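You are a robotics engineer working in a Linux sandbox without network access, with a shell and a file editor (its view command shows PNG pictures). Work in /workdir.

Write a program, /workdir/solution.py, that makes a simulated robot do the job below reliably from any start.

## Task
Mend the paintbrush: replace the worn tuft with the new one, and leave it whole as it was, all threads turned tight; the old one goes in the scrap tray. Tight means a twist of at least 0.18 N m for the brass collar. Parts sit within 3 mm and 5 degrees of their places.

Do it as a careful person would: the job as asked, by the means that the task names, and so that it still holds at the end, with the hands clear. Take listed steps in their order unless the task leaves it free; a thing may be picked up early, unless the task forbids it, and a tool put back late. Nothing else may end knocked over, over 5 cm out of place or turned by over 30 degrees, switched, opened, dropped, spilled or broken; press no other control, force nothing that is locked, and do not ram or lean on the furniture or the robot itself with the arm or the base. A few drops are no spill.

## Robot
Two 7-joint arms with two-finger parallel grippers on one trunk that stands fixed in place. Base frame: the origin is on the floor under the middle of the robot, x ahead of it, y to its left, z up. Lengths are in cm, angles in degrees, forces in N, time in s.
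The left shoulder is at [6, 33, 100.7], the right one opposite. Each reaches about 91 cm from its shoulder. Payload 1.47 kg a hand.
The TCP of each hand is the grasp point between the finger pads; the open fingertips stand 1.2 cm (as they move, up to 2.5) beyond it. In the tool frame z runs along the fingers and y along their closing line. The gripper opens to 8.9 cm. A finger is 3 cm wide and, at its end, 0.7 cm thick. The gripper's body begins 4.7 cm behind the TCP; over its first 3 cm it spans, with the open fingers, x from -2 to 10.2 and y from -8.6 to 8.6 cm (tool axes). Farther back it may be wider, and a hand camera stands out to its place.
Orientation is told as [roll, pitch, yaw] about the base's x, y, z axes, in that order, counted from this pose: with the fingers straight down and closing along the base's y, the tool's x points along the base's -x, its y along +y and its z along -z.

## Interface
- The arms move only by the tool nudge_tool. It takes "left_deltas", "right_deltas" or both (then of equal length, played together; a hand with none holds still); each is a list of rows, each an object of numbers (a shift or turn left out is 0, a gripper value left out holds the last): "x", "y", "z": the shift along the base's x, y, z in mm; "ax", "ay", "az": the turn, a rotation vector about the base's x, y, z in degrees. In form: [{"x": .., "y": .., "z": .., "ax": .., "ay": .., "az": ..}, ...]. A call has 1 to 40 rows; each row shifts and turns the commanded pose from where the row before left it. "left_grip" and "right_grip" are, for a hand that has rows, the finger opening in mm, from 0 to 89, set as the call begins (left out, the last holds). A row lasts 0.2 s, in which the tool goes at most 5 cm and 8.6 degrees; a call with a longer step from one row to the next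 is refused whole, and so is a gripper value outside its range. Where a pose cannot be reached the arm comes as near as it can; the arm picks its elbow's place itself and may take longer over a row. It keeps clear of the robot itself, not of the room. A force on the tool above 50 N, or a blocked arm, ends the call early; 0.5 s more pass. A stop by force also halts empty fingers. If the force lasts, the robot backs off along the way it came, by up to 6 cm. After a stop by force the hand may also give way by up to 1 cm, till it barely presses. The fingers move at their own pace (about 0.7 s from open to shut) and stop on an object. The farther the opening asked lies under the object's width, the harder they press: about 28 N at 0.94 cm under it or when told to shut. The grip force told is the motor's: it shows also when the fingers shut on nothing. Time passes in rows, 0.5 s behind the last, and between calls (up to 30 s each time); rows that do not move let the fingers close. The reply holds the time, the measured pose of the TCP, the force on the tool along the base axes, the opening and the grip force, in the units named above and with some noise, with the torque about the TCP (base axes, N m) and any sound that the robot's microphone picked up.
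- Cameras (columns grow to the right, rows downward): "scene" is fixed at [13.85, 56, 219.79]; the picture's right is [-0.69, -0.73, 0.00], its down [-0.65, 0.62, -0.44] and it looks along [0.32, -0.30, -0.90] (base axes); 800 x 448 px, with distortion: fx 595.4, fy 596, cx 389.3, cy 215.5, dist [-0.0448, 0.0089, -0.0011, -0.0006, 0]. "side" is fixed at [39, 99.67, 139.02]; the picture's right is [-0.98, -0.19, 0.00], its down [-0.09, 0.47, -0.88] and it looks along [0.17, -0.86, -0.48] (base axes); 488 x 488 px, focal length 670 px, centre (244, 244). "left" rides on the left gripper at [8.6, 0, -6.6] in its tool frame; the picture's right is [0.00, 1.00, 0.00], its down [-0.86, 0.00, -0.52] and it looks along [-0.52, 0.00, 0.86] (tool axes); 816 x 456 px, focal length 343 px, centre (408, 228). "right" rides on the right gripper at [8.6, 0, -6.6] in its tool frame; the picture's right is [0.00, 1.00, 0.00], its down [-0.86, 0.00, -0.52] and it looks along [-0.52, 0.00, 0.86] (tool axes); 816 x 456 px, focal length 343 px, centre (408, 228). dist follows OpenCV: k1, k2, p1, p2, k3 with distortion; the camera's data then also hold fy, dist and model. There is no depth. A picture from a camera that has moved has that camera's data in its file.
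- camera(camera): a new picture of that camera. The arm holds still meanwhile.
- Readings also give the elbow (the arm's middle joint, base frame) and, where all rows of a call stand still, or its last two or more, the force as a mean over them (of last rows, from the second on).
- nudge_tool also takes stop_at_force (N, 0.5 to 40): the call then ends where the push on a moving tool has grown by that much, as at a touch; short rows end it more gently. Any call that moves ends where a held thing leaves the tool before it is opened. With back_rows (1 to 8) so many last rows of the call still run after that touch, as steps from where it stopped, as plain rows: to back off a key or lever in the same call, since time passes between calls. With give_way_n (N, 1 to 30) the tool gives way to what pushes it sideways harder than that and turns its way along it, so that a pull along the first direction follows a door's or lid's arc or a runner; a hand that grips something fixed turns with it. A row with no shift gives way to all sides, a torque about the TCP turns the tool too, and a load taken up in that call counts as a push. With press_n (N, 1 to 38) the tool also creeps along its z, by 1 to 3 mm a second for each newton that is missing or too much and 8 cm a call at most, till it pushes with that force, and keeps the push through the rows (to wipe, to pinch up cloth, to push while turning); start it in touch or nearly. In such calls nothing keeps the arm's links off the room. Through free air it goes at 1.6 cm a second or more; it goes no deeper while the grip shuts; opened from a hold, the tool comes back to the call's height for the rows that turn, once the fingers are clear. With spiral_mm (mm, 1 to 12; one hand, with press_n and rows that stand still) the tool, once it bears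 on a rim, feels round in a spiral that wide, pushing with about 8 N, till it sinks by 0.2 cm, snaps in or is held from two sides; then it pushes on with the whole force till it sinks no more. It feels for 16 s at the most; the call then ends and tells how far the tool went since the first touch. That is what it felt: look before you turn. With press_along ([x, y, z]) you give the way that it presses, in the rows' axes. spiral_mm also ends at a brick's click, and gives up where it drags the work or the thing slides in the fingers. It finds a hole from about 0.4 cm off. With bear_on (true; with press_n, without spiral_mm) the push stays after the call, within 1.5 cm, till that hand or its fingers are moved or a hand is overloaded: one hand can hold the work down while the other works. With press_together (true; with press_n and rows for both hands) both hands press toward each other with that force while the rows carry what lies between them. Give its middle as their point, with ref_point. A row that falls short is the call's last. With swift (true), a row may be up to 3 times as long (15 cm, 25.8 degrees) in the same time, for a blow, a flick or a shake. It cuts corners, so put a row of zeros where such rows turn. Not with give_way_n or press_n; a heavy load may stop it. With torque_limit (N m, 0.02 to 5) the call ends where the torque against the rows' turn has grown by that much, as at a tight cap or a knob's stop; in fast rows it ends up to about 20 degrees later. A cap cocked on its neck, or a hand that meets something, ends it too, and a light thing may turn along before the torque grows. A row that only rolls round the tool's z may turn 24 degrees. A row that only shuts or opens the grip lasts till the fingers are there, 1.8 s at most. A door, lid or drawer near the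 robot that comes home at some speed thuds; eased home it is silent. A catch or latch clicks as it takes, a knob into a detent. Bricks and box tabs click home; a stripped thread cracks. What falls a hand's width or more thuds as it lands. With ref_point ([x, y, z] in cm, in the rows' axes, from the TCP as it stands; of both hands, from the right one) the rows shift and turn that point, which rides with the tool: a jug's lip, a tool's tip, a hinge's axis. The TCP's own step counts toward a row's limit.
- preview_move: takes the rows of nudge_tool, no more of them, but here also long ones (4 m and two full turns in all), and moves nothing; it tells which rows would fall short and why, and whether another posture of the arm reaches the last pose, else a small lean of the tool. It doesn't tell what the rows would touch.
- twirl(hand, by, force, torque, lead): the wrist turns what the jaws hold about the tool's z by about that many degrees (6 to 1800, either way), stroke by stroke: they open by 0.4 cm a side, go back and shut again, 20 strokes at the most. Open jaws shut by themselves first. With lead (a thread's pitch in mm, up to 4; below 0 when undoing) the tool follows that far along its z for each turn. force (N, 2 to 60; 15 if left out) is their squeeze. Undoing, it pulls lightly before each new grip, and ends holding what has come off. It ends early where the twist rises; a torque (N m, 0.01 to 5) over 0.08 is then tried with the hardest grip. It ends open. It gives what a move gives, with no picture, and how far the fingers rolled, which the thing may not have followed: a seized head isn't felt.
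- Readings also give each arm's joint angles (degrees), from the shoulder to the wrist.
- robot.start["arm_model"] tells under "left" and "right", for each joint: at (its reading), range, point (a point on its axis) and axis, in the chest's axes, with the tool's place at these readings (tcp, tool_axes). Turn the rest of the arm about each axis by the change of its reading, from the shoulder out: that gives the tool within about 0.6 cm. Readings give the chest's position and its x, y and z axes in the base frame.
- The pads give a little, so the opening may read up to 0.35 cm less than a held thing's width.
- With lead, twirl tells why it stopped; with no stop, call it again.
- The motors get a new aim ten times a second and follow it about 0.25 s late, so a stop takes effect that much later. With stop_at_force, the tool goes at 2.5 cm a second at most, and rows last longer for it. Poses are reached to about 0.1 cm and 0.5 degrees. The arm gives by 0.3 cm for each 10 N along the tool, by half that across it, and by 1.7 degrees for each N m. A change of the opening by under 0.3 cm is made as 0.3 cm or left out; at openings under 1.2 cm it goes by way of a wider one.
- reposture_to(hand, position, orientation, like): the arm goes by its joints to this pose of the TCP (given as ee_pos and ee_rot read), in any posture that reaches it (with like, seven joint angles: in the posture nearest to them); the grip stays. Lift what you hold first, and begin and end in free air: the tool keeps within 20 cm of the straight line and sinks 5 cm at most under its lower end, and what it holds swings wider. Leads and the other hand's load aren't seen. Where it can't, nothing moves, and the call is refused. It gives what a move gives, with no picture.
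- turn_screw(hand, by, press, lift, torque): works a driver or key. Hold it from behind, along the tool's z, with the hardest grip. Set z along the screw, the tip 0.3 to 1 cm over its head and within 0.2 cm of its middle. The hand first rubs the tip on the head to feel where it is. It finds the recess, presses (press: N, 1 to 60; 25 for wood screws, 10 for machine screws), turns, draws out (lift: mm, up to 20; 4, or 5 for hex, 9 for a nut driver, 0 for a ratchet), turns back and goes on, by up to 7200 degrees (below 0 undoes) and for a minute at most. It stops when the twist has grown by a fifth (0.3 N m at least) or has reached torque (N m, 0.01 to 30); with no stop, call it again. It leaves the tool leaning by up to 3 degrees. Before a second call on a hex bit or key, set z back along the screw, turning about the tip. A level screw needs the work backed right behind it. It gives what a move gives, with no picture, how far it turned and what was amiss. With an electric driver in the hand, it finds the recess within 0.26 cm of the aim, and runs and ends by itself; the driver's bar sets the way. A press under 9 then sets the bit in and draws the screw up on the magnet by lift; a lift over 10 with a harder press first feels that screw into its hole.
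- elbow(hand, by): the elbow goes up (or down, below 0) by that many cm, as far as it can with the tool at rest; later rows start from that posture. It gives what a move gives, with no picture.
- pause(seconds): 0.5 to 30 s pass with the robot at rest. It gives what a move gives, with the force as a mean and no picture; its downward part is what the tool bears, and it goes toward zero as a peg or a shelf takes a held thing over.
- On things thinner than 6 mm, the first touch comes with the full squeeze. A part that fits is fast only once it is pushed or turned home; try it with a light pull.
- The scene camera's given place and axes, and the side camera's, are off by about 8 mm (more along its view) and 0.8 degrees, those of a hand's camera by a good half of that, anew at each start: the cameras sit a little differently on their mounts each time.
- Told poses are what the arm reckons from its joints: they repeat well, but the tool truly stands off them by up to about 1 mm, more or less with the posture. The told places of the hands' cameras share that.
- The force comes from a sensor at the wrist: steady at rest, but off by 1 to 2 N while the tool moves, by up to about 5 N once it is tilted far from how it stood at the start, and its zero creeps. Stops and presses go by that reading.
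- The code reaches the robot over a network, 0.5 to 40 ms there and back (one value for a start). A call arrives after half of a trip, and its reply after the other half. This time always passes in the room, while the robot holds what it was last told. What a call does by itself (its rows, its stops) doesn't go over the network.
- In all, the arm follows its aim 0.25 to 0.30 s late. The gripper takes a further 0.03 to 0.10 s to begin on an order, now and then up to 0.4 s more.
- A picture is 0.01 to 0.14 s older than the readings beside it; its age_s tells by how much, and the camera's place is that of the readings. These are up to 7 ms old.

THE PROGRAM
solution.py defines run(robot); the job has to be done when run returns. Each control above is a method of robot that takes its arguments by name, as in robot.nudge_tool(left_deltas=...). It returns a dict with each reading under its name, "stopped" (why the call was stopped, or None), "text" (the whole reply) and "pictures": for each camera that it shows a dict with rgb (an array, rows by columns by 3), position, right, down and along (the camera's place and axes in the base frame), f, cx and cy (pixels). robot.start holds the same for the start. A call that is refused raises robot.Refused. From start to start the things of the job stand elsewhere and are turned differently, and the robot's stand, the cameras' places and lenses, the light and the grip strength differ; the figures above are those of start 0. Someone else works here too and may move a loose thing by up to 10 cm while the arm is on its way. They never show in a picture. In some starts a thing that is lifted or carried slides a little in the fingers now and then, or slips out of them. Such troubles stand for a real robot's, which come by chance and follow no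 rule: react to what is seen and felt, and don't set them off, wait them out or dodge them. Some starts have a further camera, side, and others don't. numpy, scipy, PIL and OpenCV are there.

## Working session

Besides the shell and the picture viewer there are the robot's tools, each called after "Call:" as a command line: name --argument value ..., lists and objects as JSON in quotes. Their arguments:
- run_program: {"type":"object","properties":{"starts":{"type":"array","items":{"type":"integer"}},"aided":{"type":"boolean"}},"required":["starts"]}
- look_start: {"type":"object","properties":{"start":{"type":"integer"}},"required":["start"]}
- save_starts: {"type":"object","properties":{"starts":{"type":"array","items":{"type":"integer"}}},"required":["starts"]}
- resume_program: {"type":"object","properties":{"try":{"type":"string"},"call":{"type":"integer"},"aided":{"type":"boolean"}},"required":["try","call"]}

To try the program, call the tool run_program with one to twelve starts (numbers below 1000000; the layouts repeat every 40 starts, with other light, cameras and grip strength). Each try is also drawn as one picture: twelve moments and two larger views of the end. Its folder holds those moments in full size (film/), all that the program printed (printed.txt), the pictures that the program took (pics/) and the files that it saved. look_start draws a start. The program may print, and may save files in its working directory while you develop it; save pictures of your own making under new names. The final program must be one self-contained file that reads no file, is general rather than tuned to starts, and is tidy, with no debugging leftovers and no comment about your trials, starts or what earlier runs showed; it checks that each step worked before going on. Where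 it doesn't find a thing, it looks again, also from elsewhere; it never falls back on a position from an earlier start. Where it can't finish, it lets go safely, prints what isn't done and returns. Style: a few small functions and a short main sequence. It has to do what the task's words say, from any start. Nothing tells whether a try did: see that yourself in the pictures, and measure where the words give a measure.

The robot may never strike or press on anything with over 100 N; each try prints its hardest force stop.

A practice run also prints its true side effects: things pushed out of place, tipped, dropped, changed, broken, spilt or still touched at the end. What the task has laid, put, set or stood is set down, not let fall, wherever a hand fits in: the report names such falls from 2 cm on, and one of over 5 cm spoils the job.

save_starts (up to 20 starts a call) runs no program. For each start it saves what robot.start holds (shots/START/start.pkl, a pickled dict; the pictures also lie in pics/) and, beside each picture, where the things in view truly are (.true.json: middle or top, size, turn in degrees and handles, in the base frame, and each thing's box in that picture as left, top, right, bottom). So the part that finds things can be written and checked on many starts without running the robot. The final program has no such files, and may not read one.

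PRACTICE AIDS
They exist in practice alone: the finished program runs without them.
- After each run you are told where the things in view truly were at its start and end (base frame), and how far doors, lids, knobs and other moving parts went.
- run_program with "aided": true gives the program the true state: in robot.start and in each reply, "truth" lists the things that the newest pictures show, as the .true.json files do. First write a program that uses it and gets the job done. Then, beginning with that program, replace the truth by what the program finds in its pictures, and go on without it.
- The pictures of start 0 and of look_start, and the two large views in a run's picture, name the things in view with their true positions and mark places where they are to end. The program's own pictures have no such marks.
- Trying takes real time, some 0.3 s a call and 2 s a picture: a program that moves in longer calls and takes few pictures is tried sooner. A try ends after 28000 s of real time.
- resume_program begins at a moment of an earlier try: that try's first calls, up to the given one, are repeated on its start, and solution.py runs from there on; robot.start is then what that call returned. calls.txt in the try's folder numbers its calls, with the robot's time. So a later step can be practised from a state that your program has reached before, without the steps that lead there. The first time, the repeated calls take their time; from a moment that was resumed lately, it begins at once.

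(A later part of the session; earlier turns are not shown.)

```bash
cd /workdir && cat part_scene.py part_hand.py
```

```text
def find_block(views):
    """Middle of the brown block that has the collar standing over it, or None."""
    spots = grid(np.arange(42, 78, 0.5), np.arange(-28, 28, 0.5), [TABLE])
    top = grid(np.linspace(-3.3, 3.3, 5), np.linspace(-4.3, 4.3, 6), [BLOCK[2]])
    scores = np.max([view.share(BROWN, spots[:, None] + top)
                     * colour_score(view, COLLAR, spots + COLLAR.seat * UP) for view in views], axis=0)
    return spots[scores.argmax()] if scores.max() > 0.15 else None


def find_screws(view):
    """Pixels of small round brass spots on brown wood."""
    brass = (np.maximum(view.mask(BRASS), view.mask(SHINE)) > 0.4).astype(np.uint8)
    wood = cv2.blur(view.mask(BROWN), (27, 27))
    _, _, stats, middles = cv2.connectedComponentsWithStats(brass)
    return np.array([(u, v) for (u, v), (_, _, width, height, area) in zip(middles[1:], stats[1:])
                     if 0.6 * width * height < area < 400 and area > 12
                     and wood[int(v), int(u)] > 0.25]).reshape(-1, 2)


def calibrate(views, block):
    """Error of the camera's mount, and the block's middle as this arm reckons it, from the block's
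    screws; None if too few of them agree."""
    def screws(view, values):
        return view.aim(values[:6], np.zeros(3)).project(SCREWS + [*values[6:], TABLE])

    def misfit(values):
        errors = [(screws(view, values)[which] - pixels).ravel() for view, which, pixels in pairs]
        return np.concatenate([*errors, values[:3] / 0.8, values[3:6] / 0.012])

    seen = [(view, find_screws(view)) for view in views]
    values = np.array([0, 0, 0, 0, 0, 0, *block[:2]])
    for gate in (28, 14, 6, 3):
        pairs = []
        for view, pixels in seen:
            if len(pixels):
                apart = np.linalg.norm(screws(view, values)[:, None] - pixels, axis=-1)
                near = apart.min(1) < gate
                pairs.append((view, near, pixels[apart.argmin(1)[near]]))
        values = least_squares(misfit, values, loss="soft_l1", x_scale="jac").x
    if sum(near.sum() for _, near, _ in pairs) < 9:
        return None
    return values[:6], np.array([*values[6:], TABLE])


def find_tray(views, block):
    """Middle of the blue tray and the ways of its long and short side, or None unless most of it is seen."""
    xs, ys = np.arange(-28, 22, 0.25), np.arange(-36, 36, 0.25)
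    points = block + grid(xs, ys, [TRAY[2] / 2]).reshape(len(xs), len(ys), 3)
    blue = np.max([view.sample(view.mask(BLUE), points) for view in views], axis=0) > 0.5
    _, labels, stats, _ = cv2.connectedComponentsWithStats(blue.astype(np.uint8))
    if len(stats) < 2:
        return None
    patch = points[labels == 1 + stats[1:, cv2.CC_STAT_AREA].argmax()]
    middle, sides, heading = cv2.minAreaRect(patch[:, :2].astype(np.float32))
    if not (9 < min(sides) and 11 < max(sides) < 17):
        return None
    return np.array([*middle, TABLE]), level(heading + 90 * (sides[1] > sides[0]) + np.array([0, 90]))


def find_leaflet(views, block):
    """A point on the line where the leaflet stands on the table, and the way to its back."""
    lines = grid(np.arange(6, 30, 0.25), np.arange(-20, 20.5))
    back = level(lines[:, 1])[:, None]
    points = block + lines[:, :1, None] * back + np.cross(UP, back) * np.arange(-20, 21.0)[:, None]
    scores = sum((view.sample(view.mask(PAPER), points + 0.7 * back)
                  * view.sample(view.mask(GREY), points - 0.7 * back)).mean(-1) for view in views)
    best = scores.argmax()
    return block + lines[best, 0] * back[best, 0], back[best, 0]


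# ---------------------------------------------------------------- moving

def attitude(yaw, tilt=0.0):
    """The tool's rotation: fingers down, leant by tilt about their closing line, turned by yaw."""
    return Rotation.from_euler("yz", [180 + tilt, yaw], degrees=True)


def tip_reach(gap):
    """How far the fingertips stand beyond the TCP at this opening."""
    return np.sqrt(5.5 ** 2 - (gap / 2 - 0.9) ** 2) - 3.0


def hand_points(gap):
    """Points on the fingers, the gripper's body, the camera and the wrist, in the tool frame."""
    finger = (0, tip_reach(gap)), (0.8, tip_reach(gap)), (0, 0), (1.5, 0), (3.2, -1.5), (4.2, -3), (4.2, -4.7)
    fingers = [(x, side * (gap / 2 + y), z) for side in (1, -1) for x in (-1.3, 1.3) for y, z in finger]
    body = grid([-3.8, 0, 3.8], np.linspace(-5.5, 5.5, 5), [-7, -12, -20])
    camera = grid([5.5, 8, 10.4], [-2.4, 0, 2.4], [-4.7, -9])
    wrist = grid(*[np.linspace(-9, 9, 5)] * 2, [-27, -34])
    return np.concatenate([fingers, body, camera, wrist])


def travel(place, tilt=0.0):
    """The TCP's position over a place at which the hand and its load pass over the brush."""
    below = -attitude(0, tilt).apply(hand_points(2.0))[:, 2].min()
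    return np.array([place[0], place[1], TABLE + 19.2 + below])


class Hand:
    def __init__(self, robot, side):
        self.robot, self.side = robot, side
        self.sign = 1 if side == "left" else -1
        self.shoulder = np.array([6.0, 33.0 * self.sign, 100.7])
        self.reply = robot.start
        self.yaw, self.tilt = 0.0, 0.0
        self.mount, self.bias, self.grey = np.zeros(6), np.zeros(3), None
        self.calibrated = self.resting = False

    def read(self, key):
        return np.array(self.reply[f"{self.side}_{key}"], float)

    @property
    def pos(self):
        return self.read("ee_pos") - self.bias

    @property
    def rot(self):
        return Rotation.from_euler("xyz", self.read("ee_rot"), degrees=True) * attitude(0)

    def yaws(self, place):
        """The yaws that the wrist can take over this place, from one of its stops to the other."""
        x, y = place[:2] - self.shoulder[:2]
        return np.degrees(np.arctan2(y, x)) + self.sign * np.arange(30, 331, 10)

    def angles(self):
        """Measured yaw, counted within the wrist's range, and tilt."""
        _, closing, along = self.rot.as_matrix().T
        yaw = np.degrees(np.arctan2(-closing[0], closing[1]))
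        middle = self.yaws(self.pos).mean()
        tilt = np.degrees(np.arctan2(-along @ level(yaw), -along[2]))
        return np.array([(yaw - middle + 180) % 360 + middle - 180, tilt])

    def reaches(self, pos, yaw=0.0, tilt=0.0):
        along = attitude(yaw, tilt).apply(UP)
        flange = pos - 24.7 * along - self.shoulder
        axial = flange @ along
        return np.hypot(axial, np.linalg.norm(flange - axial * along) - 7.6) < 63.3 - 0.04 * abs(tilt)

    def within_reach(self, place, tilt=0.0):
        """The travel position nearest to the place that the hand reaches at every yaw."""
        pos = travel(place, tilt)
        while not all(self.reaches(pos, yaw, tilt) for yaw in range(0, 360, 30)):
            pos[:2] += 0.5 * unit(self.shoulder[:2] - pos[:2])
        return pos

    def play(self, rows, gap=None, **options):
        """Run rows of shift (cm) and turn; returns why they were stopped, if they were."""
        if gap is not None:
            options[f"{self.side}_grip"] = float(10 * gap)
        rows = [dict(zip(("x", "y", "z", "ax", "ay", "az"), map(float, row)))
                for row in np.multiply(rows, [10, 10, 10, 1, 1, 1])]
        self.resting = False
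        for first in range(0, len(rows), 40):
            self.reply = self.robot.nudge_tool(**{f"{self.side}_deltas": rows[first:first + 40]}, **options)
            if self.reply["stopped"]:
                break
        return self.reply["stopped"]

    def move(self, pos, yaw=None, tilt=None, pace=2.5, **options):
        """Go straight to a pose, pace cm a row; returns why the move was stopped, if it was."""
        self.yaw = self.yaw if yaw is None else yaw
        self.tilt = self.tilt if tilt is None else tilt
        start, end, shift = self.angles(), np.array([self.yaw, self.tilt]), pos - self.pos
        askew = (self.rot * attitude(*start).inv()).as_rotvec(degrees=True)
        turn = np.linalg.norm(end - start) + np.linalg.norm(askew)
        count = int(max(np.linalg.norm(shift) / pace, turn / 7.5)) + 1
        way = [Rotation.from_rotvec(left * askew, degrees=True) * attitude(*end + left * (start - end))
               for left in np.linspace(1, 0, count + 1)]
        rows = [[*shift / count, *(after * before.inv()).as_rotvec(degrees=True)]
                for before, after in zip(way, way[1:])]
        return self.play(rows, **options)

    def go(self, pos, yaw=None, tilt=None, within=0.06, **options):
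        """Move through free air and correct until the hand is there."""
        for _ in range(3):
            stopped = self.move(pos, yaw, tilt, **options)
            if stopped:
                raise Setback(f"the {self.side} hand was {stopped}")
            error = np.linalg.norm(self.pos - pos)
            if error < within:
                return
        if error > 0.5:
            raise Setback(f"the {self.side} hand doesn't reach {np.round(pos, 1)}")

    def fly(self, place, yaw, tilt=0.0, **options):
        """Travel to over a place, turning nearer to the shoulder if the way is out of reach."""
        pos = travel(place, tilt)
        way = np.linspace([*self.pos, self.yaw, self.tilt], [*pos, yaw, tilt], 20)[1:]
        if not all(self.reaches(step[:3], *step[3:]) for step in way):
            turning = self.within_reach(place, max(tilt, self.tilt, key=abs))
            self.move(turning)
            self.move(turning, yaw, tilt)
        self.go(pos, yaw, tilt, **options)

    def rise(self):
        """Go straight up to the travel height."""
        pos = travel(self.pos, self.tilt)
        if self.pos[2] < pos[2] - 0.5:
            self.move(pos, pace=1.5)

    def descend(self, pos, gap=None):
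        """Go over a position and then straight down to it, watching for a touch."""
        self.go(np.array([*pos[:2], self.pos[2]]), gap=gap)
        self.go(pos, stop_at_force=6)

    def spin(self, angle, rise=0.0, pace=15, **options):
        """Roll the upright hand; returns why it was stopped, if it was."""
        count = int(abs(angle) / pace) + 1
        stopped = self.play([[0, 0, rise / count, 0, 0, angle / count]] * count, **options)
        self.yaw = self.angles()[0]
        return stopped

    def wait(self, rows=3, gap=None):
        self.play([[0] * 6] * rows, gap)

    def holds(self, part):
        return abs(self.read("finger_gap") - part.width) < 0.35 and self.read("gripper_force") > 8

    def grip(self, part):
        self.wait(1, part.width - 1.0)
        if not self.holds(part):
            raise Setback(f"the {part.name} is not between the fingers")

    def regrip(self, part, pos, yaw):
        self.wait(1, part.width + 1.6)
        self.spin(yaw - self.yaw, pace=20)
        self.go(pos, yaw)
        self.grip(part)

    def lift(self, part):
        self.rise()
        if not self.holds(part):
            raise Setback(f"the {part.name} slipped out")

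    def lower(self, part, pos, hop=0.0):
        """Go over a position and down until the part touches; returns how far over it that was."""
        if hop:
            self.move(self.pos + hop * UP)
        self.go(np.array([*pos[:2], self.pos[2]]), within=0.04)
        self.move(np.array([*self.pos[:2], pos[2] - 0.5]), pace=0.45, stop_at_force=3)
        if not self.holds(part):
            raise Setback(f"the {part.name} slipped out")
        return self.pos[2] - pos[2]

    def leave(self, part):
        self.wait(1, part.width + 1.6)
        self.rise()

    def let_go(self):
        """If something is still gripped, set it down on what lies below and open."""
        if self.read("gripper_force") > 8:
            self.move(np.array([*self.pos[:2], TABLE + 2.0]), pace=0.45, stop_at_force=3)
            self.wait(4, min(self.read("finger_gap") + 1.6, 8.9))

    def look(self):
        view = View(self.robot.camera(camera=self.side)["pictures"][self.side], self.grey)
        self.grey = view.grey
        return view.aim(self.mount, self.bias)

    def peer(self, place, turn=0):
        """Look at a place from above, with open fingers and the wrist so many steps from its stop."""
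        pos = self.within_reach(place)
        self.fly(pos, self.yaws(pos)[turn], within=0.5, gap=8.9)
        return self.look()

    def unfold(self):
        """Take a posture from which the whole workplace is reached without a flip of the arm."""
        self.yaw, self.tilt, self.resting = 20.0 * self.sign, 0.0, False
        self.reply = self.robot.reposture_to(
            hand=self.side, position=[50.0, 24.0 * self.sign, 104.0], orientation=[0.0, 0.0, self.yaw],
            like=[35, 15, -10, 95, 5, 70, -140])

    def rest(self):
        if not self.resting:
            self.rise()
            self.move(np.array([50.0, 50.0 * self.sign, 103.0]), 60.0 * self.sign, 0.0, pace=4.0)
            self.resting = True
```

```bash
cd /workdir && cat part_bench.py
```

```text
# ---------------------------------------------------------------- the workplace

class Bench:
    """The two hands, and what has been seen of the workplace."""

    def __init__(self, robot):
        self.hands = Hand(robot, "left"), Hand(robot, "right")
        self.main = self.block = self.tray = self.leaflet = None
        self.views = []  # pictures of the untouched workplace
        self.feet = {}  # where each part was last seen
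        self.taken = []  # parking spots that turned out to be taken
        self.undone = False  # whether the collar is past the end of its thread

    def use(self, hand):
        """Make room for this hand, and calibrate its camera the first time."""
        for other in self.hands:
            if other is not hand:
                other.rest()
        hand.rise()
        if not hand.calibrated:
            self.calibrate(hand)
        return hand

    def calibrate(self, hand):
        views = []
        for turn, back in (0, 4), (7, 8), (14, 3), (21, 6), (3, 9), (10, 4), (17, 8), (25, 4):
            views.append(hand.peer(self.block - back * level(hand.yaws(self.block)[turn]), turn))
            found = len(views) >= 4 and calibrate(views, self.block)
            if found:
                break
        else:
            raise Failure("the screws of the block are not seen")
        hand.mount, block = found
        if hand is self.main:
            self.block = block
        hand.bias, hand.calibrated = block - self.block, True
        self.views += [view.aim(hand.mount, hand.bias) for view in views]

    def look_round(self, place, turns, back=0):
        """Pictures of a place from several sides, with the hand so far short of it."""
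        hand = self.main
        if distance(hand.within_reach(place), place) > 8:
            hand = min(self.hands, key=lambda each: distance(each.shoulder, place))
        for turn in turns:
            yield self.use(hand).peer(place - back * level(hand.yaws(place)[turn]), turn)

    def sweep(self, near):
        """Fresh pictures of the workplace from ever other places, those round `near` first."""
        places = self.block + grid([-9, 3], [-18, 0, 18], [0])
        for place in [near, *sorted(places, key=lambda place: distance(place, near))]:
            yield from self.look_round(place, (0, 12))

    def seat(self, part):
        return self.block + (part.seat + THREAD * (part is COLLAR and self.undone)) * UP

    def on_brush(self, foot):
        return distance(foot, self.block) < 1.5 and foot[2] > TABLE + 8

    def in_tray(self, places):
        middle, sides = self.tray
        return (np.abs((places - middle) @ sides.T) < TRAY[:2]).all(-1)

    def floor(self):
        """A fine grid of the places before the leaflet, each on the table, the tray or the block."""
        places = self.block + grid(np.arange(-22, 20, 0.4), np.arange(-36, 32, 0.4), [0])
        on_block = (np.abs(places - self.block)[:, :2] < BLOCK[:2]).all(-1)
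        places[:, 2] += np.maximum(on_block * BLOCK[2], self.in_tray(places) * TRAY_FLOOR)
        foot, back = self.leaflet
        return places[(foot - places) @ back > 1]

    def clearance(self, points, part, brush=True):
        """Distance of each point from the nearest thing other than this part."""
        middle, sides = self.tray
        rim = [spot for spot in grid(*[np.linspace(-1, 1, 7)] * 2) if max(abs(spot)) == 1]
        posts = [(middle + (spot * TRAY[:2]) @ sides, 0.5, TRAY[2]) for spot in rim]
        posts += [(self.block + spot, 2.3, BLOCK[2]) for spot in grid([-1.9, 1.9], [-2.9, 0, 2.9], [0])]
        posts += [(self.block, 2.3, 18.0)] * brush
        posts += [(foot, other.bodies[0][0], foot[2] - TABLE + other.height)
                  for other, foot in self.feet.items() if other is not part and not self.on_brush(foot)]
        places, radii, heights = map(np.array, zip(*posts))
        beside = distance(points[..., None, :], places) - radii
        above = points[..., None, 2] - TABLE - heights
        foot, back = self.leaflet
        before_leaflet = (foot - points) @ (0.88 * back - 0.47 * UP)
        return np.minimum(np.maximum(beside, above).min(-1), before_leaflet)


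def survey(bench):
    """Find the block, the leaflet, the tray and the new tuft."""
    for hand in sorted(bench.hands, key=lambda each: -each.sign * each.pos[1]):
        hand.unfold()
    bench.block = search_block(bench.hands)
    bench.main = min(bench.hands, key=lambda hand: distance(hand.shoulder, bench.block))
    bench.use(bench.main)
    bench.leaflet = find_leaflet(bench.views, bench.block)
    bench.tray = find_tray(bench.views, bench.block) or search_tray(bench, bench.block)
    bench.feet = {part: bench.seat(part) for part in (WORN, RING, COLLAR, BRIDLE)}
    bench.feet[NEW] = search_standing(bench, NEW)


def search_block(hands):
    block = find_block([hand.look() for hand in hands])
    for x, (hand, other) in product((44.0, 54.0), (hands, hands[::-1])):
        if block is None:
            other.rest()
            block = find_block([hand.peer(np.array([x, 6.0 * hand.sign, TABLE]))])
    if block is None:
        raise Failure("the brush is not found")
    return block


def search_tray(bench, near):
    for view in bench.sweep(near):
        tray = find_tray([view], bench.block)
        if tray:
            return tray
    raise Failure("the scrap tray is not found")


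def search_standing(bench, part):
    """Foot of a part that stands about untouched, from the first view to show it clearly."""
    for view in chain(bench.views, bench.sweep(bench.block)):
        foot = find_part(view, part, bench.floor())
        if foot is not None:
            return foot
    raise Failure(f"the {part.name} is not found")


def search_fallen(bench, part, near):
    """Foot and axis of a part that may lie any way up. Where two views agree on it, look all round."""
    places = bench.floor()
    scores, likely = [np.zeros(len(places))], 1 - 0.01 * distance(places, near)
    for view in bench.sweep(near):
        scores.append(lying_score(view, part, places))
        agreed = np.sort(scores, axis=0)[-2] * likely
        if agreed.max() > 0.25:
            place = places[agreed.argmax()]
            foot, axis = fit_pose(list(bench.look_round(place, (27, 18, 9, 0), back=4)), part, place)
            if foot is not None:
                gaps = places + resting(part, axis) * UP - foot
                return foot + gaps[np.linalg.norm(gaps, axis=-1).argmin()] * UP, axis
            likely[distance(places, place) < 2] = 0
    raise Failure(f"the {part.name} is not found")


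def seated(bench, part):
    """Whether the part is seen upright at its place on the brush."""
    for turn in 0, 8:
        view = bench.use(bench.main).peer(bench.block, turn)
        foot = seen_at(view, part, bench.seat(part), 0.6, sure=0.93)
        if foot is not None and distance(foot, bench.block) < 0.5:
            return True
    return False


def parking(bench, part):
    """A bare spot of the table with room round it, near the brush and in reach."""
    spots = bench.block + grid(np.arange(-16, 5), np.arange(-20, 21), [0])
    spots = spots[[bench.main.reaches(travel(spot)) for spot in spots] & ~bench.in_tray(spots)]
    around = spots[:, None] + disc(1, 2.5, 4)
    bare = np.max([view.sample(view.mask(GREY), around) for view in bench.views], axis=0) > 0.5
    merit = np.minimum(bench.clearance(spots, part), 6.5) - 0.05 * distance(spots, bench.block)
    merit += 20 * bare.mean(-1) + [all(hand.reaches(travel(spot)) for hand in bench.hands) for spot in spots]
    for taken in bench.taken:
        merit -= 10 * (distance(spots, taken) < 8)
    return spots[merit.argmax()]


# ---------------------------------------------------------------- handling

def tcp_for(part, foot, yaw=0.0, tilt=0.0, axis=UP):
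    """Where the TCP is when it grips the part, with the fingers just clear of what that rests on."""
    turn = attitude(yaw, tilt)
    tcp = foot + (part.tips + 1.0) * axis - (tip_reach(part.width) - 1.0) * turn.apply(UP)
    lowest = tcp[2] + turn.apply(hand_points(part.width))[:, 2].min()
    return tcp + max(foot[2] - resting(part, axis) + 0.15 - lowest, 0.0) * UP


def grips(bench, hand, part, foot, tilt, axis=UP):
    """Merit and yaw of the grips across the part's axis that are in reach and have room."""
    for turn, yaw in enumerate(hand.yaws(foot)):
        tcp = tcp_for(part, foot, yaw, tilt, axis)
        if (abs(axis @ level(yaw + 90)) < 0.1 and hand.reaches(tcp, yaw, tilt)
                and hand.reaches(travel(tcp, tilt), yaw, tilt)):
            points = tcp + attitude(yaw, tilt).apply(hand_points(part.width + 2.0))
            room = bench.clearance(points, part, brush=not bench.on_brush(foot)).min()
            if room > 0.1:
                yield min(room, 2.0) - 0.02 * turn, yaw


def choose_grasp(bench, part, goal):
    """The hand, yaw and tilt that best take the upright part to the goal, or None."""
    options = []
    for hand, tilt in product(bench.hands, (0, -12, 12, -24, 24)):
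        here, there = (max(grips(bench, hand, part, foot, tilt), default=None)
                       for foot in (bench.feet[part], goal))
        if here and there:
            merit = min(here[0], there[0]) - 0.04 * abs(tilt) - 0.5 * (hand is not bench.main)
            options.append((merit, (hand, here[1], tilt)))
    return max(options, key=itemgetter(0))[1] if options else None


def choose_turn(bench, part, foot, axis):
    """The hand, yaw and tilt that best take a fallen part, and the tilt that then rights it most."""
    options = []
    for hand, tilt in product(bench.hands, TILTS):
        for merit, yaw in grips(bench, hand, part, foot, tilt, axis):
            lean = np.degrees(np.arctan2(axis @ level(yaw), axis[2]))
            after = np.clip(tilt - lean, TILTS[0], TILTS[-1])
            merit -= 0.08 * abs(tilt - lean - after) + 0.01 * abs(tilt) + 0.5 * (hand is not bench.main)
            options.append((merit, (hand, yaw, tilt, after)))
    if not options:
        raise Failure(f"the fallen {part.name} cannot be gripped")
    return max(options, key=itemgetter(0))[1]


def pick(bench, part, hand, yaw, tilt):
    """Look at the part from above and again from close by, then grip and lift it."""
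    foot = bench.feet[part]
    bench.use(hand).fly(tcp_for(part, foot, yaw, tilt), yaw, tilt, within=0.5, gap=part.width + 2.0)
    for height in [0.0] if bench.on_brush(foot) else [part.height - part.tips + 1.2, 0.0]:
        foot = seen_at(hand.look(), part, foot, 1.2)
        if foot is None:
            raise Setback(f"the {part.name} is not where it was")
        bench.feet[part] = foot
        hand.descend(tcp_for(part, foot, yaw, tilt) + height * UP)
    hand.grip(part)
    hand.lift(part)
    return hand


def take(bench, part, goal):
    """Lift the part with a grip that also suits the goal, by way of a parking spot if need be."""
    grasp = choose_grasp(bench, part, goal)
    relay = grasp is None and choose_grasp(bench, part, parking(bench, part))
    if relay:
        park(bench, pick(bench, part, *relay), part)
        grasp = choose_grasp(bench, part, goal)
    if grasp is None:
        raise Setback(f"the {part.name} is out of reach")
    return pick(bench, part, *grasp)


def carry(bench, hand, part, foot, tilt):
    """Bring the held part over this foot; returns the TCP's position for setting it down."""
    _, yaw = max(grips(bench, hand, part, foot, tilt), default=(None, None))
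    if yaw is None:
        raise Setback(f"there is no room to set the {part.name} down")
    tcp = tcp_for(part, foot, yaw, tilt)
    hand.fly(tcp, yaw, tilt)
    return tcp


def put_down(bench, hand, part, foot, tcp):
    """Set the carried part down, let go and check that it stands; returns the view of it."""
    if hand.lower(part, tcp) > 1.5:
        raise Setback(f"something is in the way of the {part.name}")
    bench.feet[part] = foot
    hand.leave(part)
    view = hand.look()
    if seen_at(view, part, foot, 1.2) is None:
        raise Setback(f"the {part.name} doesn't stand where it was put")
    return view


def park(bench, hand, part):
    """Set the held part down on a spot of the table that is seen to be bare."""
    for _ in range(TRIES):
        foot = parking(bench, part)
        tcp = carry(bench, hand, part, foot, hand.tilt)
        if hand.look().share(GREY, foot + disc(1, 2.5)) > 0.7:
            return put_down(bench, hand, part, foot, tcp)
        bench.taken.append(foot)
    raise Setback(f"there is no bare spot for the {part.name}")


def put_on(bench, hand, part, support):
    """Lower the held part on to the brush, centred on its support. If it lands on a rim, see how
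    far off it is and feel round there for the way in."""
    foot = bench.seat(part)
    tcp = carry(bench, hand, part, foot, hand.tilt)
    axis = seen_at(hand.look(), support, bench.seat(support), 0.6)
    if axis is None:
        raise Setback(f"the {support.name} is not in its place")
    tcp += 0.6 * (axis - bench.seat(support))
    if hand.lower(part, tcp) > part.snag:
        landed = seen_at(hand.look(), part, axis + support.height * UP, 0.6)
        if landed is not None:
            tcp[:2] -= 0.6 * (landed - axis)[:2]
        if all(hand.lower(part, tcp + offset, hop=0.4) > part.snag for offset in FEELING):
            raise Setback(f"the {part.name} doesn't go on")
    bench.feet[part] = foot
    hand.leave(part)


def turn_up(bench, part, foot, axis):
    """Lift a fallen part, turn it toward upright and set it down on a bare spot."""
    hand, yaw, tilt, after = choose_turn(bench, part, foot, axis)
    tcp = tcp_for(part, foot, yaw, tilt, axis)
    bench.use(hand).fly(tcp, yaw, tilt, gap=part.width + 2.0)
    hand.descend(tcp)
    hand.grip(part)
    hand.lift(part)
    bench.feet[part] = parking(bench, part)
    hand.lower(part, carry(bench, hand, part, bench.feet[part], after))
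    hand.leave(part)
    hand.rest()
    hand.unfold()


def recover(bench, part):
    """After a setback: park the part if it is still held, else find it anew and get it upright."""
    for hand in bench.hands:
        if hand.holds(part):
            hand.rise()
            return park(bench, hand, part)
        if not hand.resting:
            hand.wait(5, 7.0)
            hand.rise()
    if distance(bench.feet[part], bench.block) < 1.5 and seated(bench, part):
        bench.feet[part] = bench.seat(part)
        return
    for _ in range(TRIES):
        bench.feet[part], axis = search_fallen(bench, part, bench.feet[part])
        if axis[2] == 1:
            return
        turn_up(bench, part, bench.feet[part], axis)
    raise Failure(f"the {part.name} cannot be stood up")


def persist(bench, step, part, *arguments):
    """Do a step with a part; after a setback, find the part again and try anew."""
    for attempt in range(TRIES):
        try:
            if attempt:
                recover(bench, part)
            return step(bench, part, *arguments)
        except Setback as setback:
            print(f"Trying again: {setback}.")
    raise Failure(f"the {part.name} could not be handled")


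# ---------------------------------------------------------------- the steps of the job

def remove(bench, part):
    """Take a loose part off the brush and park it."""
    if bench.on_brush(bench.feet[part]):
        park(bench, take(bench, part, parking(bench, part)), part)


def scrap(bench, part):
    """Stand the part in the middle of the tray, and check that the tray's floor is round it."""
    if not bench.on_brush(bench.feet[part]):
        bench.tray = search_tray(bench, bench.tray[0])
    foot = bench.tray[0] + TRAY_FLOOR * UP
    hand = take(bench, part, foot)
    tcp = carry(bench, hand, part, foot, hand.tilt)
    if hand.look().share(BLUE, foot + disc(2.5, 3.5)) < 0.55:
        raise Setback("the scrap tray is not where it was")
    if put_down(bench, hand, part, foot, tcp).share(BLUE, foot + disc(2.5, 3.5)) < 0.4:
        raise Setback(f"the {part.name} is not in the tray")


def mount(bench, part, support):
    """Put a part on the brush and check that it sits."""
    if not bench.on_brush(bench.feet[part]):
        put_on(bench, take(bench, part, bench.seat(part)), part, support)
    if not seated(bench, part):
        raise Setback(f"the {part.name} doesn't sit right")


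def reach_round(bench, collar):
    """Bring the open hand round the collar, and refine its axis from two opposite sides. Returns
    the TCP's position when the collar is tight, and the yaws at the ends of a stroke."""
    if not seated(bench, collar):
        raise Setback(f"the {collar.name} is not on the brush")
    hand, feet = bench.main, []
    hand.descend(tcp_for(collar, bench.seat(collar)), gap=collar.width + 2.5)
    ends = hand.yaws(bench.block)[[1, 19]]
    for yaw in ends:
        hand.spin(yaw - hand.yaw, pace=20)
        feet.append(seen_at(hand.look(), collar, bench.seat(collar), 0.6))
    if all(foot is not None for foot in feet):
        bench.block[:2] = np.mean(feet, axis=0)[:2]
    return tcp_for(collar, bench.block + collar.seat * UP), *sorted(ends)


def unscrew(bench, collar):
    """Undo the collar by half turns, check that it lifts off alone, and park it."""
    if not bench.on_brush(bench.feet[collar]):
        return
    hand = bench.main
    tcp, inward, outward = reach_round(bench, collar)
    if bench.undone:  # a collar that rests on the thread's start frees only after a turn inward
        hand.regrip(collar, tcp + THREAD * UP, outward)
        hand.spin(inward - outward, -PITCH / 2, torque_limit=0.12)
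    for stroke in range(5 if bench.undone else 0, 8):
        hand.regrip(collar, tcp + min(stroke * PITCH / 2, THREAD) * UP, inward)
        hand.spin(outward - inward, PITCH / 2)
    bench.undone = True
    if not comes_off(bench, hand):
        hand.leave(collar)
        raise Setback(f"the {collar.name} doesn't come off")
    hand.lift(collar)
    park(bench, hand, collar)


def comes_off(bench, hand):
    """Raise the gripped collar a little; unless the ring shows where it was, lower it again."""
    start = hand.pos
    if not hand.move(start + 2.5 * UP, pace=0.45, stop_at_force=7):
        near_side = bench.seat(RING) - 1.75 * level(hand.yaw + np.arange(-45, 46, 5))
        if hand.look().share(IVORY, near_side + grid([0], [0], np.arange(0, 1.3, 0.2))[:, None]).max() > 0.4:
            return True
    hand.move(start, pace=0.45, stop_at_force=10)
    return False


def tighten(bench, collar):
    """Set the collar on, screw it down by half turns, and end in small steps at a firm twist."""
    mount(bench, collar, RING)
    hand, snug = bench.main, False
    tcp, inward, outward = reach_round(bench, collar)
    for stroke in range(20):
        hand.regrip(collar, tcp + max(THREAD - stroke * PITCH / 2, 0.0) * UP, outward)
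        if snug and twist_home(hand):
            bench.undone = False
            return hand.leave(collar)
        snug = hand.spin(inward - hand.yaw, -PITCH / 2, pace=15 if stroke < 4 else 5, torque_limit=0.12)
    raise Failure(f"the {collar.name} doesn't get tight")


def twist_home(hand):
    """Turn on in small steps; tells whether the twist has come to the one wanted."""
    for _ in range(25):
        hand.spin(-2.0)
        hand.wait()
        if hand.read("ft_torque")[2] > TWIST:
            return True
    return False


def run(robot):
    bench = Bench(robot)
    steps = [("take off the twine bridle", remove, BRIDLE),
             ("unscrew the brass collar", unscrew, COLLAR),
             ("take off the clamp ring", remove, RING),
             ("put the worn tuft in the scrap tray", scrap, WORN),
             ("set in the new tuft", mount, NEW, CUP),
             ("put back the clamp ring", mount, RING, NEW),
             ("screw the brass collar tight", tighten, COLLAR),
             ("put back the twine bridle", mount, BRIDLE, COLLAR)]
    try:
        survey(bench)
        while steps:
            persist(bench, *steps[0][1:])
            steps.pop(0)
        print("The brush is mended.")
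    except (Failure, Setback, robot.Refused) as failure:
        print(f"Stopped: {failure}. Not done: {'; '.join(step[0] for step in steps)}.")
    for hand in bench.hands:
        hand.let_go()
        hand.rest()
```

```bash
cd /workdir && ls runs | tail -5 && ls runs/034* | head -20 && cat dev.py && python brief.py 034 | head -80
```

```text
034_start339
034_start340
034_start341
034_start342
034_start343
runs/034_start332:
calls.txt
debug.txt
film
film.png
log.json
pics
printed.txt
solution.py

runs/034_start333:
calls.txt
debug.txt
film
film.png
log.json
pics
printed.txt
solution.py



# ======== dev hook (never part of the final program)
import json as _json, traceback as _tb, functools as _ft, builtins as _b
_DBG = open('debug.txt', 'w'); _LOG = []; _T = {}; _STACK = []; _CLOCK = [0.0]
def _p(*a): _b.print('%6.1f' % _CLOCK[0], '  ' * len(_STACK), *a, file=_DBG, flush=True)
def print(*a): _b.print(*a); _p('PRINT', *a)
def _fmt(x):
    if isinstance(x, Part): return x.name
    if isinstance(x, Hand): return x.side
    if isinstance(x, (Bench, View)): return ''
    if isinstance(x, np.ndarray): return str(np.round(x, 2).tolist()) if x.size < 7 else 'arr'
    if isinstance(x, (tuple, list)): return '(' + ' '.join(map(_fmt, x)) + ')'
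    if isinstance(x, (float, np.floating)): return '%.2f' % x
    if callable(x): return x.__name__
    return str(x)[:70]
def _wrap(name, enter=True):
    f = globals()[name]
    @_ft.wraps(f)
    def g(*a, **k):
        if enter: _p('>', name, *map(_fmt, a))
        _STACK.append(name)
        try: r = f(*a, **k)
        finally: _STACK.pop()
        extra = ''
        if name == 'seen_at' or name == 'find_part':
            t = _T.get(a[1].name.replace('handle', 'paintbrush handle'))
            if t: extra = 'true %s %s tilt %s' % (t['centre'][:2], t['foot_top_z'][0], t['tilt'])
        if name == 'fit_pose':
            t = [l['truth'][a[1].name] for l in _LOG[-4:] if a[1].name in l['truth']]
            extra = 'true %s tilt %s yaw %s' % (t[0]['centre'], t[0]['tilt'], t[0]['yaw']) if t else 'not in view'
            extra += ' fit %.2f' % -_FIT[0]
            if r[0] is not None: extra += ' mid %s lean %.0f' % (_fmt(r[0] + a[1].height / 2 * r[1]), np.degrees(np.arccos(r[1][2])))
            _p('< fit_pose', a[1].name, _fmt(a[2]), '=', 'None' if r[0] is None else '', extra); return r
        if name == 'seen_at':
            if k.get('sure', 0) > 1 and r is None: return r
            if k.get('sure', 2) < 1: extra += ' SEATED'
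            ft = r if r is not None else climb(lambda f: edge_score(a[0], a[1], f), a[2], .5, 3)[0]
            extra += ' col %.2f edge %.2f' % (colour_score(a[0], a[1], ft[None])[0], edge_score(a[0], a[1], ft[None])[0])
        if r is not None or not enter: _p('<', name, *([] if enter else map(_fmt, a)), '=', _fmt(r), extra)
        return r
    globals()[name] = g
for _n in _ENTER if '_ENTER' in globals() else 'survey search_standing search_fallen turn_up search_tray pick park put_down put_on recover remove scrap mount unscrew tighten'.split():
    if _n in globals(): _wrap(_n)
for _n in 'find_block calibrate find_tray find_leaflet find_part seen_at choose_grasp choose_turn fit_pose comes_off twist_home'.split():
    if _n in globals(): _wrap(_n, False)
_FIT = [0]; _de = differential_evolution
def differential_evolution(*a, **k):
    r = _de(*a, **k); _FIT[0] = r.fun; return r
_lower = Hand.lower
def _lower2(self, part, pos, hop=0.0):
    r = _lower(self, part, pos, hop); _p('< lower', part.name, _fmt(pos), '%.2f' % r); return r
Hand.lower = _lower2
_share = View.share
def _share2(self, colour, points):
    r = _share(self, colour, points)
    if np.ndim(r) == 0 or _STACK[-1:] == ['comes_off']: _p('share', {GREY: 'grey', BLUE: 'blue', IVORY: 'ivory'}[colour], '%.2f' % r.max())
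    return r
View.share = _share2
class _Spy:
    def __init__(self, robot): self.r = robot; self.start = robot.start; self.Refused = robot.Refused; self.last = robot.start
    def __getattr__(self, name):
        def call(**k):
            if '_inject' in globals(): _inject(self, name, k)
            r = getattr(self.r, name)(**k)
            if 'time_s' in r: _CLOCK[0] = r['time_s']
            if name == 'camera':
                T = {t['name']: t for t in r.get('truth', []) if 'centre' in t}; _T.clear(); _T.update(T); s = k['camera']
                h = [x for x in _BENCH[0].hands if x.side == s][0]
                _LOG.append(dict(tag=' '.join(_STACK), side=s, truth=T, pos=h.pos.tolist(), rot=h.read('ee_rot').tolist(), gap=float(h.read('finger_gap')), mount=h.mount.tolist(), bias=h.bias.tolist(), t=_CLOCK[0]))
            elif name != 'preview_move':
                self.last = r
                s = 'left' if 'left_deltas' in k or k.get('hand') == 'left' else 'right'
                odd = [l for l in r['text'].split('\n') if not l.startswith(('left', 'right', 'chest', 'time_s', 'stops so far')) and 'as much as was asked' not in l and 'torque grew' not in l]
                if odd: _p('TEXT', [o[:200] for o in odd], r[s + '_ee_pos'], r[s + '_joint angles'])
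                if _STACK[-1:] == ['twist_home'] or 'torque_limit' in k and r['stopped']: _p('twist', r[s + '_ft_torque'][2], r[s + '_finger_gap'], r[s + '_ee_rot'][2])
            return r
        return call
_BENCH = []; _init = Bench.__init__
def _init2(self, robot): _init(self, robot); _BENCH[:] = [self]
Bench.__init__ = _init2
_run = run
def run(robot):
    try: _run(_Spy(robot))
    except Exception: _p(_tb.format_exc()); _b.print('CRASH', _tb.format_exc().strip().split('\n')[-1])
    finally: _json.dump(_LOG, open('log.json', 'w'))
start332 710.4  PRINT The brus | low .51 1.22 1.41 1.37 1.38 1.20 1.39 1.40 1.41 1.42 1.37 1.19 1.37 1.38 1.37 1.38 1.39 1.40 1.39 1.40 1.41 1.38 1.41 | tw ['0.36'] | llllllllll | {'grey': 0.99, 'seated': 1.29, 'ivory': 0.98, 'blue': 0.71, 'fit': 1.55} (0.42, 0.73, 'worn tuft') (0.8, 0.6, 'twine bridle')
      305.5 TEXT ['stopped in row 4 (left hand): the held thing left the tool; the commanded pose is now the measured one'] [58.05, -9.83, 82.43] [40.3, 49.4, -1.3, 67.7, 1.0, 
      305.5 PRINT Trying again: the brass collar slipped out.
      355.2 TEXT ['stopped in row 5 (left hand): the held thing left the tool; the commanded pose is now the measured one'] [58.11, -9.91, 83.24] [39.6, 49.3, -0.2, 66.4, 0.2, 
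      355.2 PRINT Trying again: the brass collar slipped out.
      647.6 TEXT ['stopped in row 7 (left hand): the held thing left the tool; the commanded pose is now the measured one'] [54.12, -1.87, 85.65] [31.7, 30.2, 5.2, 94.5, -3.3, 
      647.6 PRINT Trying again: the twine bridle slipped out.
start333 458.8  PRINT The brus | low  | tw ['0.36'] | rrlrrrr | {'grey': 1.0, 'seated': 1.24, 'ivory': 0.97, 'blue': 0.69} (0.28, 0.73, 'worn tuft') (0.68, 0.57, 'twine bridle')
start334 465.2  PRINT The brus | low 1.42 | tw ['0.39'] | llll-12lll | {'grey': 0.97, 'seated': 1.23, 'ivory': 0.87, 'blue': 0.52} (0.4, 0.76, 'new tuft') (0.68, 0.62, 'brass collar')
start335 455.2  PRINT The brus | low  | tw ['0.39'] | rrrr-24rrr | {'grey': 0.99, 'seated': 1.22, 'ivory': 0.99, 'blue': 0.77} (0.39, 0.57, 'brass collar') (0.67, 0.55, 'twine bridle')
start336 446.4  PRINT The brus | low  | tw ['0.39'] | rrr-12r12rrr | {'grey': 0.93, 'seated': 1.11, 'ivory': 1.0, 'blue': 0.7} (0.19, 0.72, 'worn tuft') (0.5, 0.58, 'handle')
start337 500.3  PRINT The brus | low  | tw ['0.35'] | llll-12llll | {'grey': 0.98, 'seated': 1.23, 'ivory': 0.92, 'blue': 0.79, 'fit': 1.6} (0.38, 0.77, 'new tuft') (0.8, 0.61, 'twine bridle')
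      301.7 < seen_at brass collar [59.96, -6.13, 74.0] 1.20 = None true [55.3, -4.5] 74.0 tilt 2 col 0.10 edge 0.14
      301.7 PRINT Trying again: the brass collar is not where it was.
start338 456.2  PRINT The brus | low  | tw ['0.4'] | llll-12lll | {'grey': 0.94, 'seated': 1.24, 'ivory': 0.97, 'blue': 0.72} (0.37, 0.78, 'new tuft') (0.6, 0.61, 'brass collar')
start339 445.7  PRINT The brus | low  | tw ['0.38'] | rrr-12rrrr | {'grey': 0.95, 'seated': 1.11, 'ivory': 0.91, 'blue': 0.7} (0.35, 0.73, 'new tuft') (0.59, 0.56, 'new tuft')
start340 505.1  PRINT The brus | low  | tw ['0.36'] | lllrlll | {'grey': 0.94, 'seated': 1.11, 'ivory': 0.96, 'blue': 0.7} (0.37, 0.74, 'new tuft') (0.74, 0.55, 'twine bridle')
start341 463.6  PRINT The brus | low .52 | tw ['0.41'] | llll-12lll | {'grey': 1.0, 'seated': 1.14, 'ivory': 0.85, 'blue': 0.68} (0.37, 0.74, 'new tuft') (0.68, 0.55, 'brass collar')
start342 533.6  PRINT The brus | low  | tw ['0.4'] | lllrllll | {'grey': 0.9, 'seated': 1.02, 'ivory': 0.87, 'blue': 0.66, 'fit': 1.6} (0.24, 0.75, 'new tuft') (0.71, 0.6, 'brass collar')
      327.0 < seen_at brass collar [56.87, -10.89, 74.0] 1.20 = None true [48.7, -13.7] 74.0 tilt 0 col 0.00 edge 0.05
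      327.0 PRINT Trying again: the brass collar is not where it was.
start343 499.7  PRINT The brus | low  | tw ['0.36'] | rrr-12rrrrr | {'grey': 0.99, 'seated': 1.21, 'ivory': 0.98, 'blue': 0.72, 'fit': 1.66} (0.35, 0.75, 'new tuft') (0.85, 0.61, 'twine bridle')
      262.1 < seen_at clamp ring [50.82, -17.03, 74.0] 1.20 = None true [46.0, -12.3] 74.0 tilt 0 col 0.01 edge 0.07
      262.1 PRINT Trying again: the clamp ring is not where it was.
```

```bash
cd /workdir && sed -n 1,400p runs/034_start332/debug.txt | cut -c1-200 | awk '$1>270' | head -130
```

```text
 271.6      < seen_at  clamp ring [49.94, 11.21, 74.0] 1.20 = [49.89, 11.11, 74.0] true [49.9, 11.1] 74.0 tilt 0 col 0.90 edge 0.77
 278.2    < pick = left 
 278.2    > put_on  left clamp ring new tuft
 280.4      < seen_at  new tuft [64.99, 1.11, 84.5] 0.60 = [65.01, 1.02, 84.5] true [65.0, 1.0] 84.5 tilt 0 col 0.43 edge 0.74
 285.7      < lower clamp ring [65.0, 1.06, 88.28] 0.03
 289.6    < seen_at  clamp ring [64.99, 1.11, 85.7] 0.60 = [64.96, 1.11, 85.7] true [65.0, 1.1] 85.7 tilt 0 SEATED col 0.69 edge 0.67
 289.6  > tighten  brass collar
 289.6    > mount  brass collar clamp ring
 289.6      < choose_grasp  brass collar [64.99, 1.11, 85.17] = (left 10.47 0) 
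 289.6      > pick  brass collar left 10.47 0
 291.8        < seen_at  brass collar [57.99, -9.89, 74.0] 1.20 = [57.93, -9.79, 74.0] true [58.0, -9.8] 74.0 tilt 0 col 0.80 edge 0.77
 299.6        < seen_at  brass collar [57.93, -9.79, 74.0] 1.20 = [58.0, -9.81, 74.0] true [58.0, -9.8] 74.0 tilt 0 col 0.83 edge 0.80
 305.5        TEXT ['stopped in row 4 (left hand): the held thing left the tool; the commanded pose is now the measured one'] [58.05, -9.83, 82.43] [40.3, 49.4, -1.3, 67.7, 1.0, 62.7, -130.4]
 305.5  PRINT Trying again: the brass collar slipped out.
 305.5  > recover  brass collar
 309.8    > search_fallen  brass collar [58.0, -9.81, 74.0]
 333.4      < fit_pose brass collar [58.19, -9.69, 74.0] =  true [58.1, -10.0, 75.1] tilt 0 yaw 86.0 fit 1.56 mid [58.13, -9.75, 75.21] lean 0
 333.4    < search_fallen = ([58.13, -9.75, 74.0] [0.0, 0.0, 1.0]) 
 333.4  > tighten  brass collar
 333.4    > mount  brass collar clamp ring
 333.4      < choose_grasp  brass collar [64.99, 1.11, 85.17] = (left 10.64 0) 
 333.4      > pick  brass collar left 10.64 0
 339.8        < seen_at  brass collar [58.13, -9.75, 74.0] 1.20 = [58.0, -9.89, 74.0] true [58.1, -10.0] 74.0 tilt 0 col 0.81 edge 0.77
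 349.9        < seen_at  brass collar [58.0, -9.89, 74.0] 1.20 = [58.07, -9.93, 74.0] true [58.1, -10.0] 74.0 tilt 0 col 0.82 edge 0.80
 355.2        TEXT ['stopped in row 5 (left hand): the held thing left the tool; the commanded pose is now the measured one'] [58.11, -9.91, 83.24] [39.6, 49.3, -0.2, 66.4, 0.2, 64.2, -130.2]
 355.2  PRINT Trying again: the brass collar slipped out.
 355.2  > recover  brass collar
 359.6    > search_fallen  brass collar [58.07, -9.93, 74.0]
 382.0      < fit_pose brass collar [58.59, -9.29, 74.0] =  true [58.4, -9.6, 75.1] tilt 0 yaw 86.0 fit 1.55 mid [58.41, -9.41, 75.3] lean 0
 382.0    < search_fallen = ([58.41, -9.41, 74.0] [0.0, 0.0, 1.0]) 
 382.0  > tighten  brass collar
 382.0    > mount  brass collar clamp ring
 382.0      < choose_grasp  brass collar [64.99, 1.11, 85.17] = (left 11.02 0) 
 382.0      > pick  brass collar left 11.02 0
 387.8        < seen_at  brass collar [58.41, -9.41, 74.0] 1.20 = [58.34, -9.44, 74.0] true [58.4, -9.6] 74.0 tilt 0 col 0.82 edge 0.77
 396.4        < seen_at  brass collar [58.34, -9.44, 74.0] 1.20 = [58.36, -9.52, 74.0] true [58.4, -9.6] 74.0 tilt 0 col 0.83 edge 0.80
 403.5      < pick = left 
 403.5      > put_on  left brass collar clamp ring
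 406.8        < seen_at  clamp ring [64.99, 1.11, 85.7] 0.60 = [64.96, 1.09, 85.7] true [65.0, 1.1] 85.7 tilt 0 col 0.69 edge 0.66
 413.2        < lower brass collar [64.97, 1.1, 88.15] 1.22
 413.2        < seen_at  brass collar [64.96, 1.09, 86.6] 0.60 = [64.8, 1.11, 86.6] true [65.1, 1.1] 86.4 tilt 0 col 0.47 edge 0.61
 417.6        < lower brass collar [65.07, 1.08, 88.15] 1.41
 421.8        < lower brass collar [65.17, 1.1, 88.15] 1.37
 425.9        < lower brass collar [65.08, 1.18, 88.15] 1.38
 430.2        < lower brass collar [64.98, 1.13, 88.15] 1.20
 434.5        < lower brass collar [65.0, 1.01, 88.15] 1.39
 438.7        < lower brass collar [65.12, 1.0, 88.15] 1.40
 443.0        < lower brass collar [65.26, 1.15, 88.15] 1.41
 445.8        < lower brass collar [65.18, 1.25, 88.15] 1.42
 450.1        < lower brass collar [65.06, 1.28, 88.15] 1.37
 454.4        < lower brass collar [64.95, 1.24, 88.15] 1.19
 458.6        < lower brass collar [64.88, 1.14, 88.15] 1.37
 462.8        < lower brass collar [64.88, 1.02, 88.15] 1.38
 467.1        < lower brass collar [64.96, 0.92, 88.15] 1.37
 471.3        < lower brass collar [65.08, 0.88, 88.15] 1.38
 474.9        < lower brass collar [65.19, 0.93, 88.15] 1.39
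 479.0        < lower brass collar [65.26, 1.03, 88.15] 1.40
 483.2        < lower brass collar [65.34, 1.25, 88.15] 1.39
 487.6        < lower brass collar [65.25, 1.35, 88.15] 1.40
 491.7        < lower brass collar [65.13, 1.4, 88.15] 1.41
 495.9        < lower brass collar [64.99, 1.4, 88.15] 1.38
 500.1        < lower brass collar [64.87, 1.34, 88.15] 1.41
 505.1        < lower brass collar [64.79, 1.23, 88.15] -0.06
 509.2      < seen_at  brass collar [64.99, 1.11, 85.17] 0.60 = [64.89, 1.09, 85.17] true [65.0, 1.0] 85.1 tilt 0 SEATED col 0.66 edge 0.67
 510.1    < seen_at  brass collar [64.99, 1.11, 85.17] 0.60 = [64.9, 1.11, 85.17] true [65.0, 1.0] 85.1 tilt 0 SEATED col 0.67 edge 0.67
 516.7    < seen_at  brass collar [64.99, 1.11, 85.17] 0.60 = [64.9, 1.12, 85.17] true [65.0, 1.0] 85.1 tilt 0 col 0.60 edge 0.62
 519.2    < seen_at  brass collar [64.99, 1.11, 85.17] 0.60 = [64.95, 1.08, 85.17] true [65.0, 1.0] 85.1 tilt 0 col 0.62 edge 0.62
 593.3    twist 0.01 4.56 -175.6
 597.5      twist 0.04 4.65 -170.4
 598.7      twist 0.01 4.65 -170.4
 599.5      twist 0.16 4.65 -172.2
 600.6      twist 0.12 4.65 -172.2
 601.4      twist 0.2 4.65 -173.9
 602.6      twist 0.16 4.65 -173.9
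 603.4      twist 0.25 4.65 -175.8
 604.5      twist 0.2 4.65 -175.9
 605.3      twist 0.32 4.65 -177.9
 606.5      twist 0.26 4.65 -178.0
 607.2      twist 0.39 4.65 -179.7
 608.4      twist 0.31 4.65 -179.8
 609.2      twist 0.3 4.59 178.2
 610.3      twist 0.25 4.59 178.1
 611.1      twist 0.29 4.59 176.4
 612.3      twist 0.24 4.59 176.3
 613.0      twist 0.21 4.59 173.9
 614.2      twist 0.18 4.59 173.9
 615.0      twist 0.18 4.56 172.1
 616.2      twist 0.16 4.56 172.1
 616.9      twist 0.09 4.53 169.9
 618.1      twist 0.09 4.53 169.9
 618.9      twist 0.08 4.47 167.9
 620.0      twist 0.08 4.47 167.9
 620.8      twist 0.45 4.47 166.5
 622.0      twist 0.36 4.47 166.3
 622.0    < twist_home left = True 
 624.7  > mount  twine bridle brass collar
 624.7    < choose_grasp  twine bridle [64.93, 1.1, 87.0] = (left -6.03 0) 
 624.7    > pick  twine bridle left -6.03 0
 630.4      < seen_at  twine bridle [53.96, -1.88, 74.0] 1.20 = [54.11, -1.7, 74.0] true [54.1, -1.8] 74.0 tilt 0 col 0.74 edge 0.73
 640.7      < seen_at  twine bridle [54.11, -1.7, 74.0] 1.20 = [54.08, -1.8, 74.0] true [54.1, -1.8] 74.0 tilt 0 col 0.93 edge 0.67
 647.6      TEXT ['stopped in row 7 (left hand): the held thing left the tool; the commanded pose is now the measured one'] [54.12, -1.87, 85.65] [31.7, 30.2, 5.2, 94.5, -3.3, 55.4, -147.8]
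 647.6  PRINT Trying again: the twine bridle slipped out.
 647.6  > recover  twine bridle
 651.6    > search_fallen  twine bridle [54.08, -1.8, 74.0]
 674.3      < fit_pose twine bridle [54.13, 0.3, 74.0] =  true [54.2, 0.4, 74.9] tilt 0 yaw -93.0 fit 1.57 mid [54.11, 0.31, 74.67] lean 0
 674.3    < search_fallen = ([54.11, 0.31, 74.0] [0.0, 0.0, 1.0]) 
 674.3  > mount  twine bridle brass collar
 674.3    < choose_grasp  twine bridle [64.93, 1.1, 87.0] = (left -4.19 0) 
 674.3    > pick  twine bridle left -4.19 0
 679.6      < seen_at  twine bridle [54.11, 0.31, 74.0] 1.20 = [54.17, 0.37, 74.0] true [54.2, 0.4] 74.0 tilt 0 col 0.74 edge 0.74
 689.1      < seen_at  twine bridle [54.17, 0.37, 74.0] 1.20 = [54.14, 0.38, 74.0] true [54.2, 0.4] 74.0 tilt 0 col 0.95 edge 0.67
 699.0    < pick = left 
 699.0    > put_on  left twine bridle brass collar
 702.3      < seen_at  brass collar [64.93, 1.1, 84.7] 0.60 = [64.94, 1.1, 84.7] true [65.0, 1.0] 84.7 tilt 0 col 0.62 edge 0.65
 706.7      < lower twine bridle [64.93, 1.1, 89.81] -0.08
 710.4    < seen_at  twine bridle [64.93, 1.1, 87.0] 0.60 = [64.87, 1.08, 87.0] true [65.0, 1.0] 87.0 tilt 0 SEATED col 0.80 edge 0.60
 710.4  PRINT The brush is mended.
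```

```bash
cd /workdir && grep -n -B12 -A6 "share blue" runs/034_start334/debug.txt | cut -c1-200; ls runs/034_start334/pics | head -60
```

```text
40- 176.3    > park  left clamp ring
41- 179.0      share grey 1.00
42- 179.0      > put_down  left clamp ring [49.93, -15.13, 74.0] [49.93, -15.13, 76.58]
43- 190.1        < lower clamp ring [49.93, -15.13, 76.58] 0.03
44- 194.2        < seen_at  clamp ring [49.93, -15.13, 74.0] 1.20 = [49.86, -15.22, 74.0] true [50.0, -15.2] 74.0 tilt 0 col 0.85 edge 0.83
45- 194.2      < put_down =  
46- 194.2    < park =  
47- 194.2  > scrap  worn tuft
48- 194.2    < choose_grasp  worn tuft [54.56, 16.15, 74.4] = (left 1.39 0) 
49- 194.2    > pick  worn tuft left 1.39 0
50- 197.0      < seen_at  worn tuft [64.91, 0.87, 84.5] 1.20 = [64.83, 0.97, 84.5] true [65.0, 1.1] 84.5 tilt 0 col 0.47 edge 0.77
51- 204.7    < pick = left 
52: 209.3    share blue 0.69
53- 209.3    > put_down  left worn tuft [54.56, 16.15, 74.4] [54.56, 16.15, 80.5]
54- 217.8      < lower worn tuft [54.56, 16.15, 80.5] 0.03
55- 221.5      < seen_at  worn tuft [54.56, 16.15, 74.4] 1.20 = [54.44, 16.11, 74.4] true [54.6, 16.2] 74.4 tilt 0 col 0.49 edge 0.67
56- 221.5    < put_down =  
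57: 221.5    share blue 0.52
58- 221.5  > mount  new tuft handle
59- 221.5    < choose_grasp  new tuft [64.93, 0.87, 84.5] = (left -12.28 -12) 
60- 221.5    > pick  new tuft left -12.28 -12
61- 226.5      < seen_at  new tuft [58.3, -14.55, 74.0] 1.20 = [58.24, -14.51, 74.0] true [58.5, -14.4] 74.0 tilt 0 col 0.67 edge 0.67
62- 234.6      < seen_at  new tuft [58.24, -14.51, 74.0] 1.20 = [58.31, -14.49, 74.0] true [58.5, -14.4] 74.0 tilt 0 col 0.67 edge 0.74
63- 241.9    < pick = left 
000_left.json
000_left.png
000_right.json
000_right.png
000_scene.json
000_scene.png
000_side.json
000_side.png
003_left.json
003_left.png
004_right.json
004_right.png
008_left.json
008_left.png
011_left.json
011_left.png
013_left.json
013_left.png
016_left.json
016_left.png
019_left.json
019_left.png
029_left.json
029_left.png
040_left.json
040_left.png
042_left.json
042_left.png
047_left.json
047_left.png
049_left.json
049_left.png
108_left.json
108_left.png
114_left.json
114_left.png
122_left.json
122_left.png
125_left.json
125_left.png
135_left.json
135_left.png
142_left.json
142_left.png
144_left.json
144_left.png
155_left.json
155_left.png
161_left.json
161_left.png
163_left.json
163_left.png
170_left.json
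170_left.png
178_left.json
178_left.png
187_left.json
187_left.png
189_left.json
189_left.png
```

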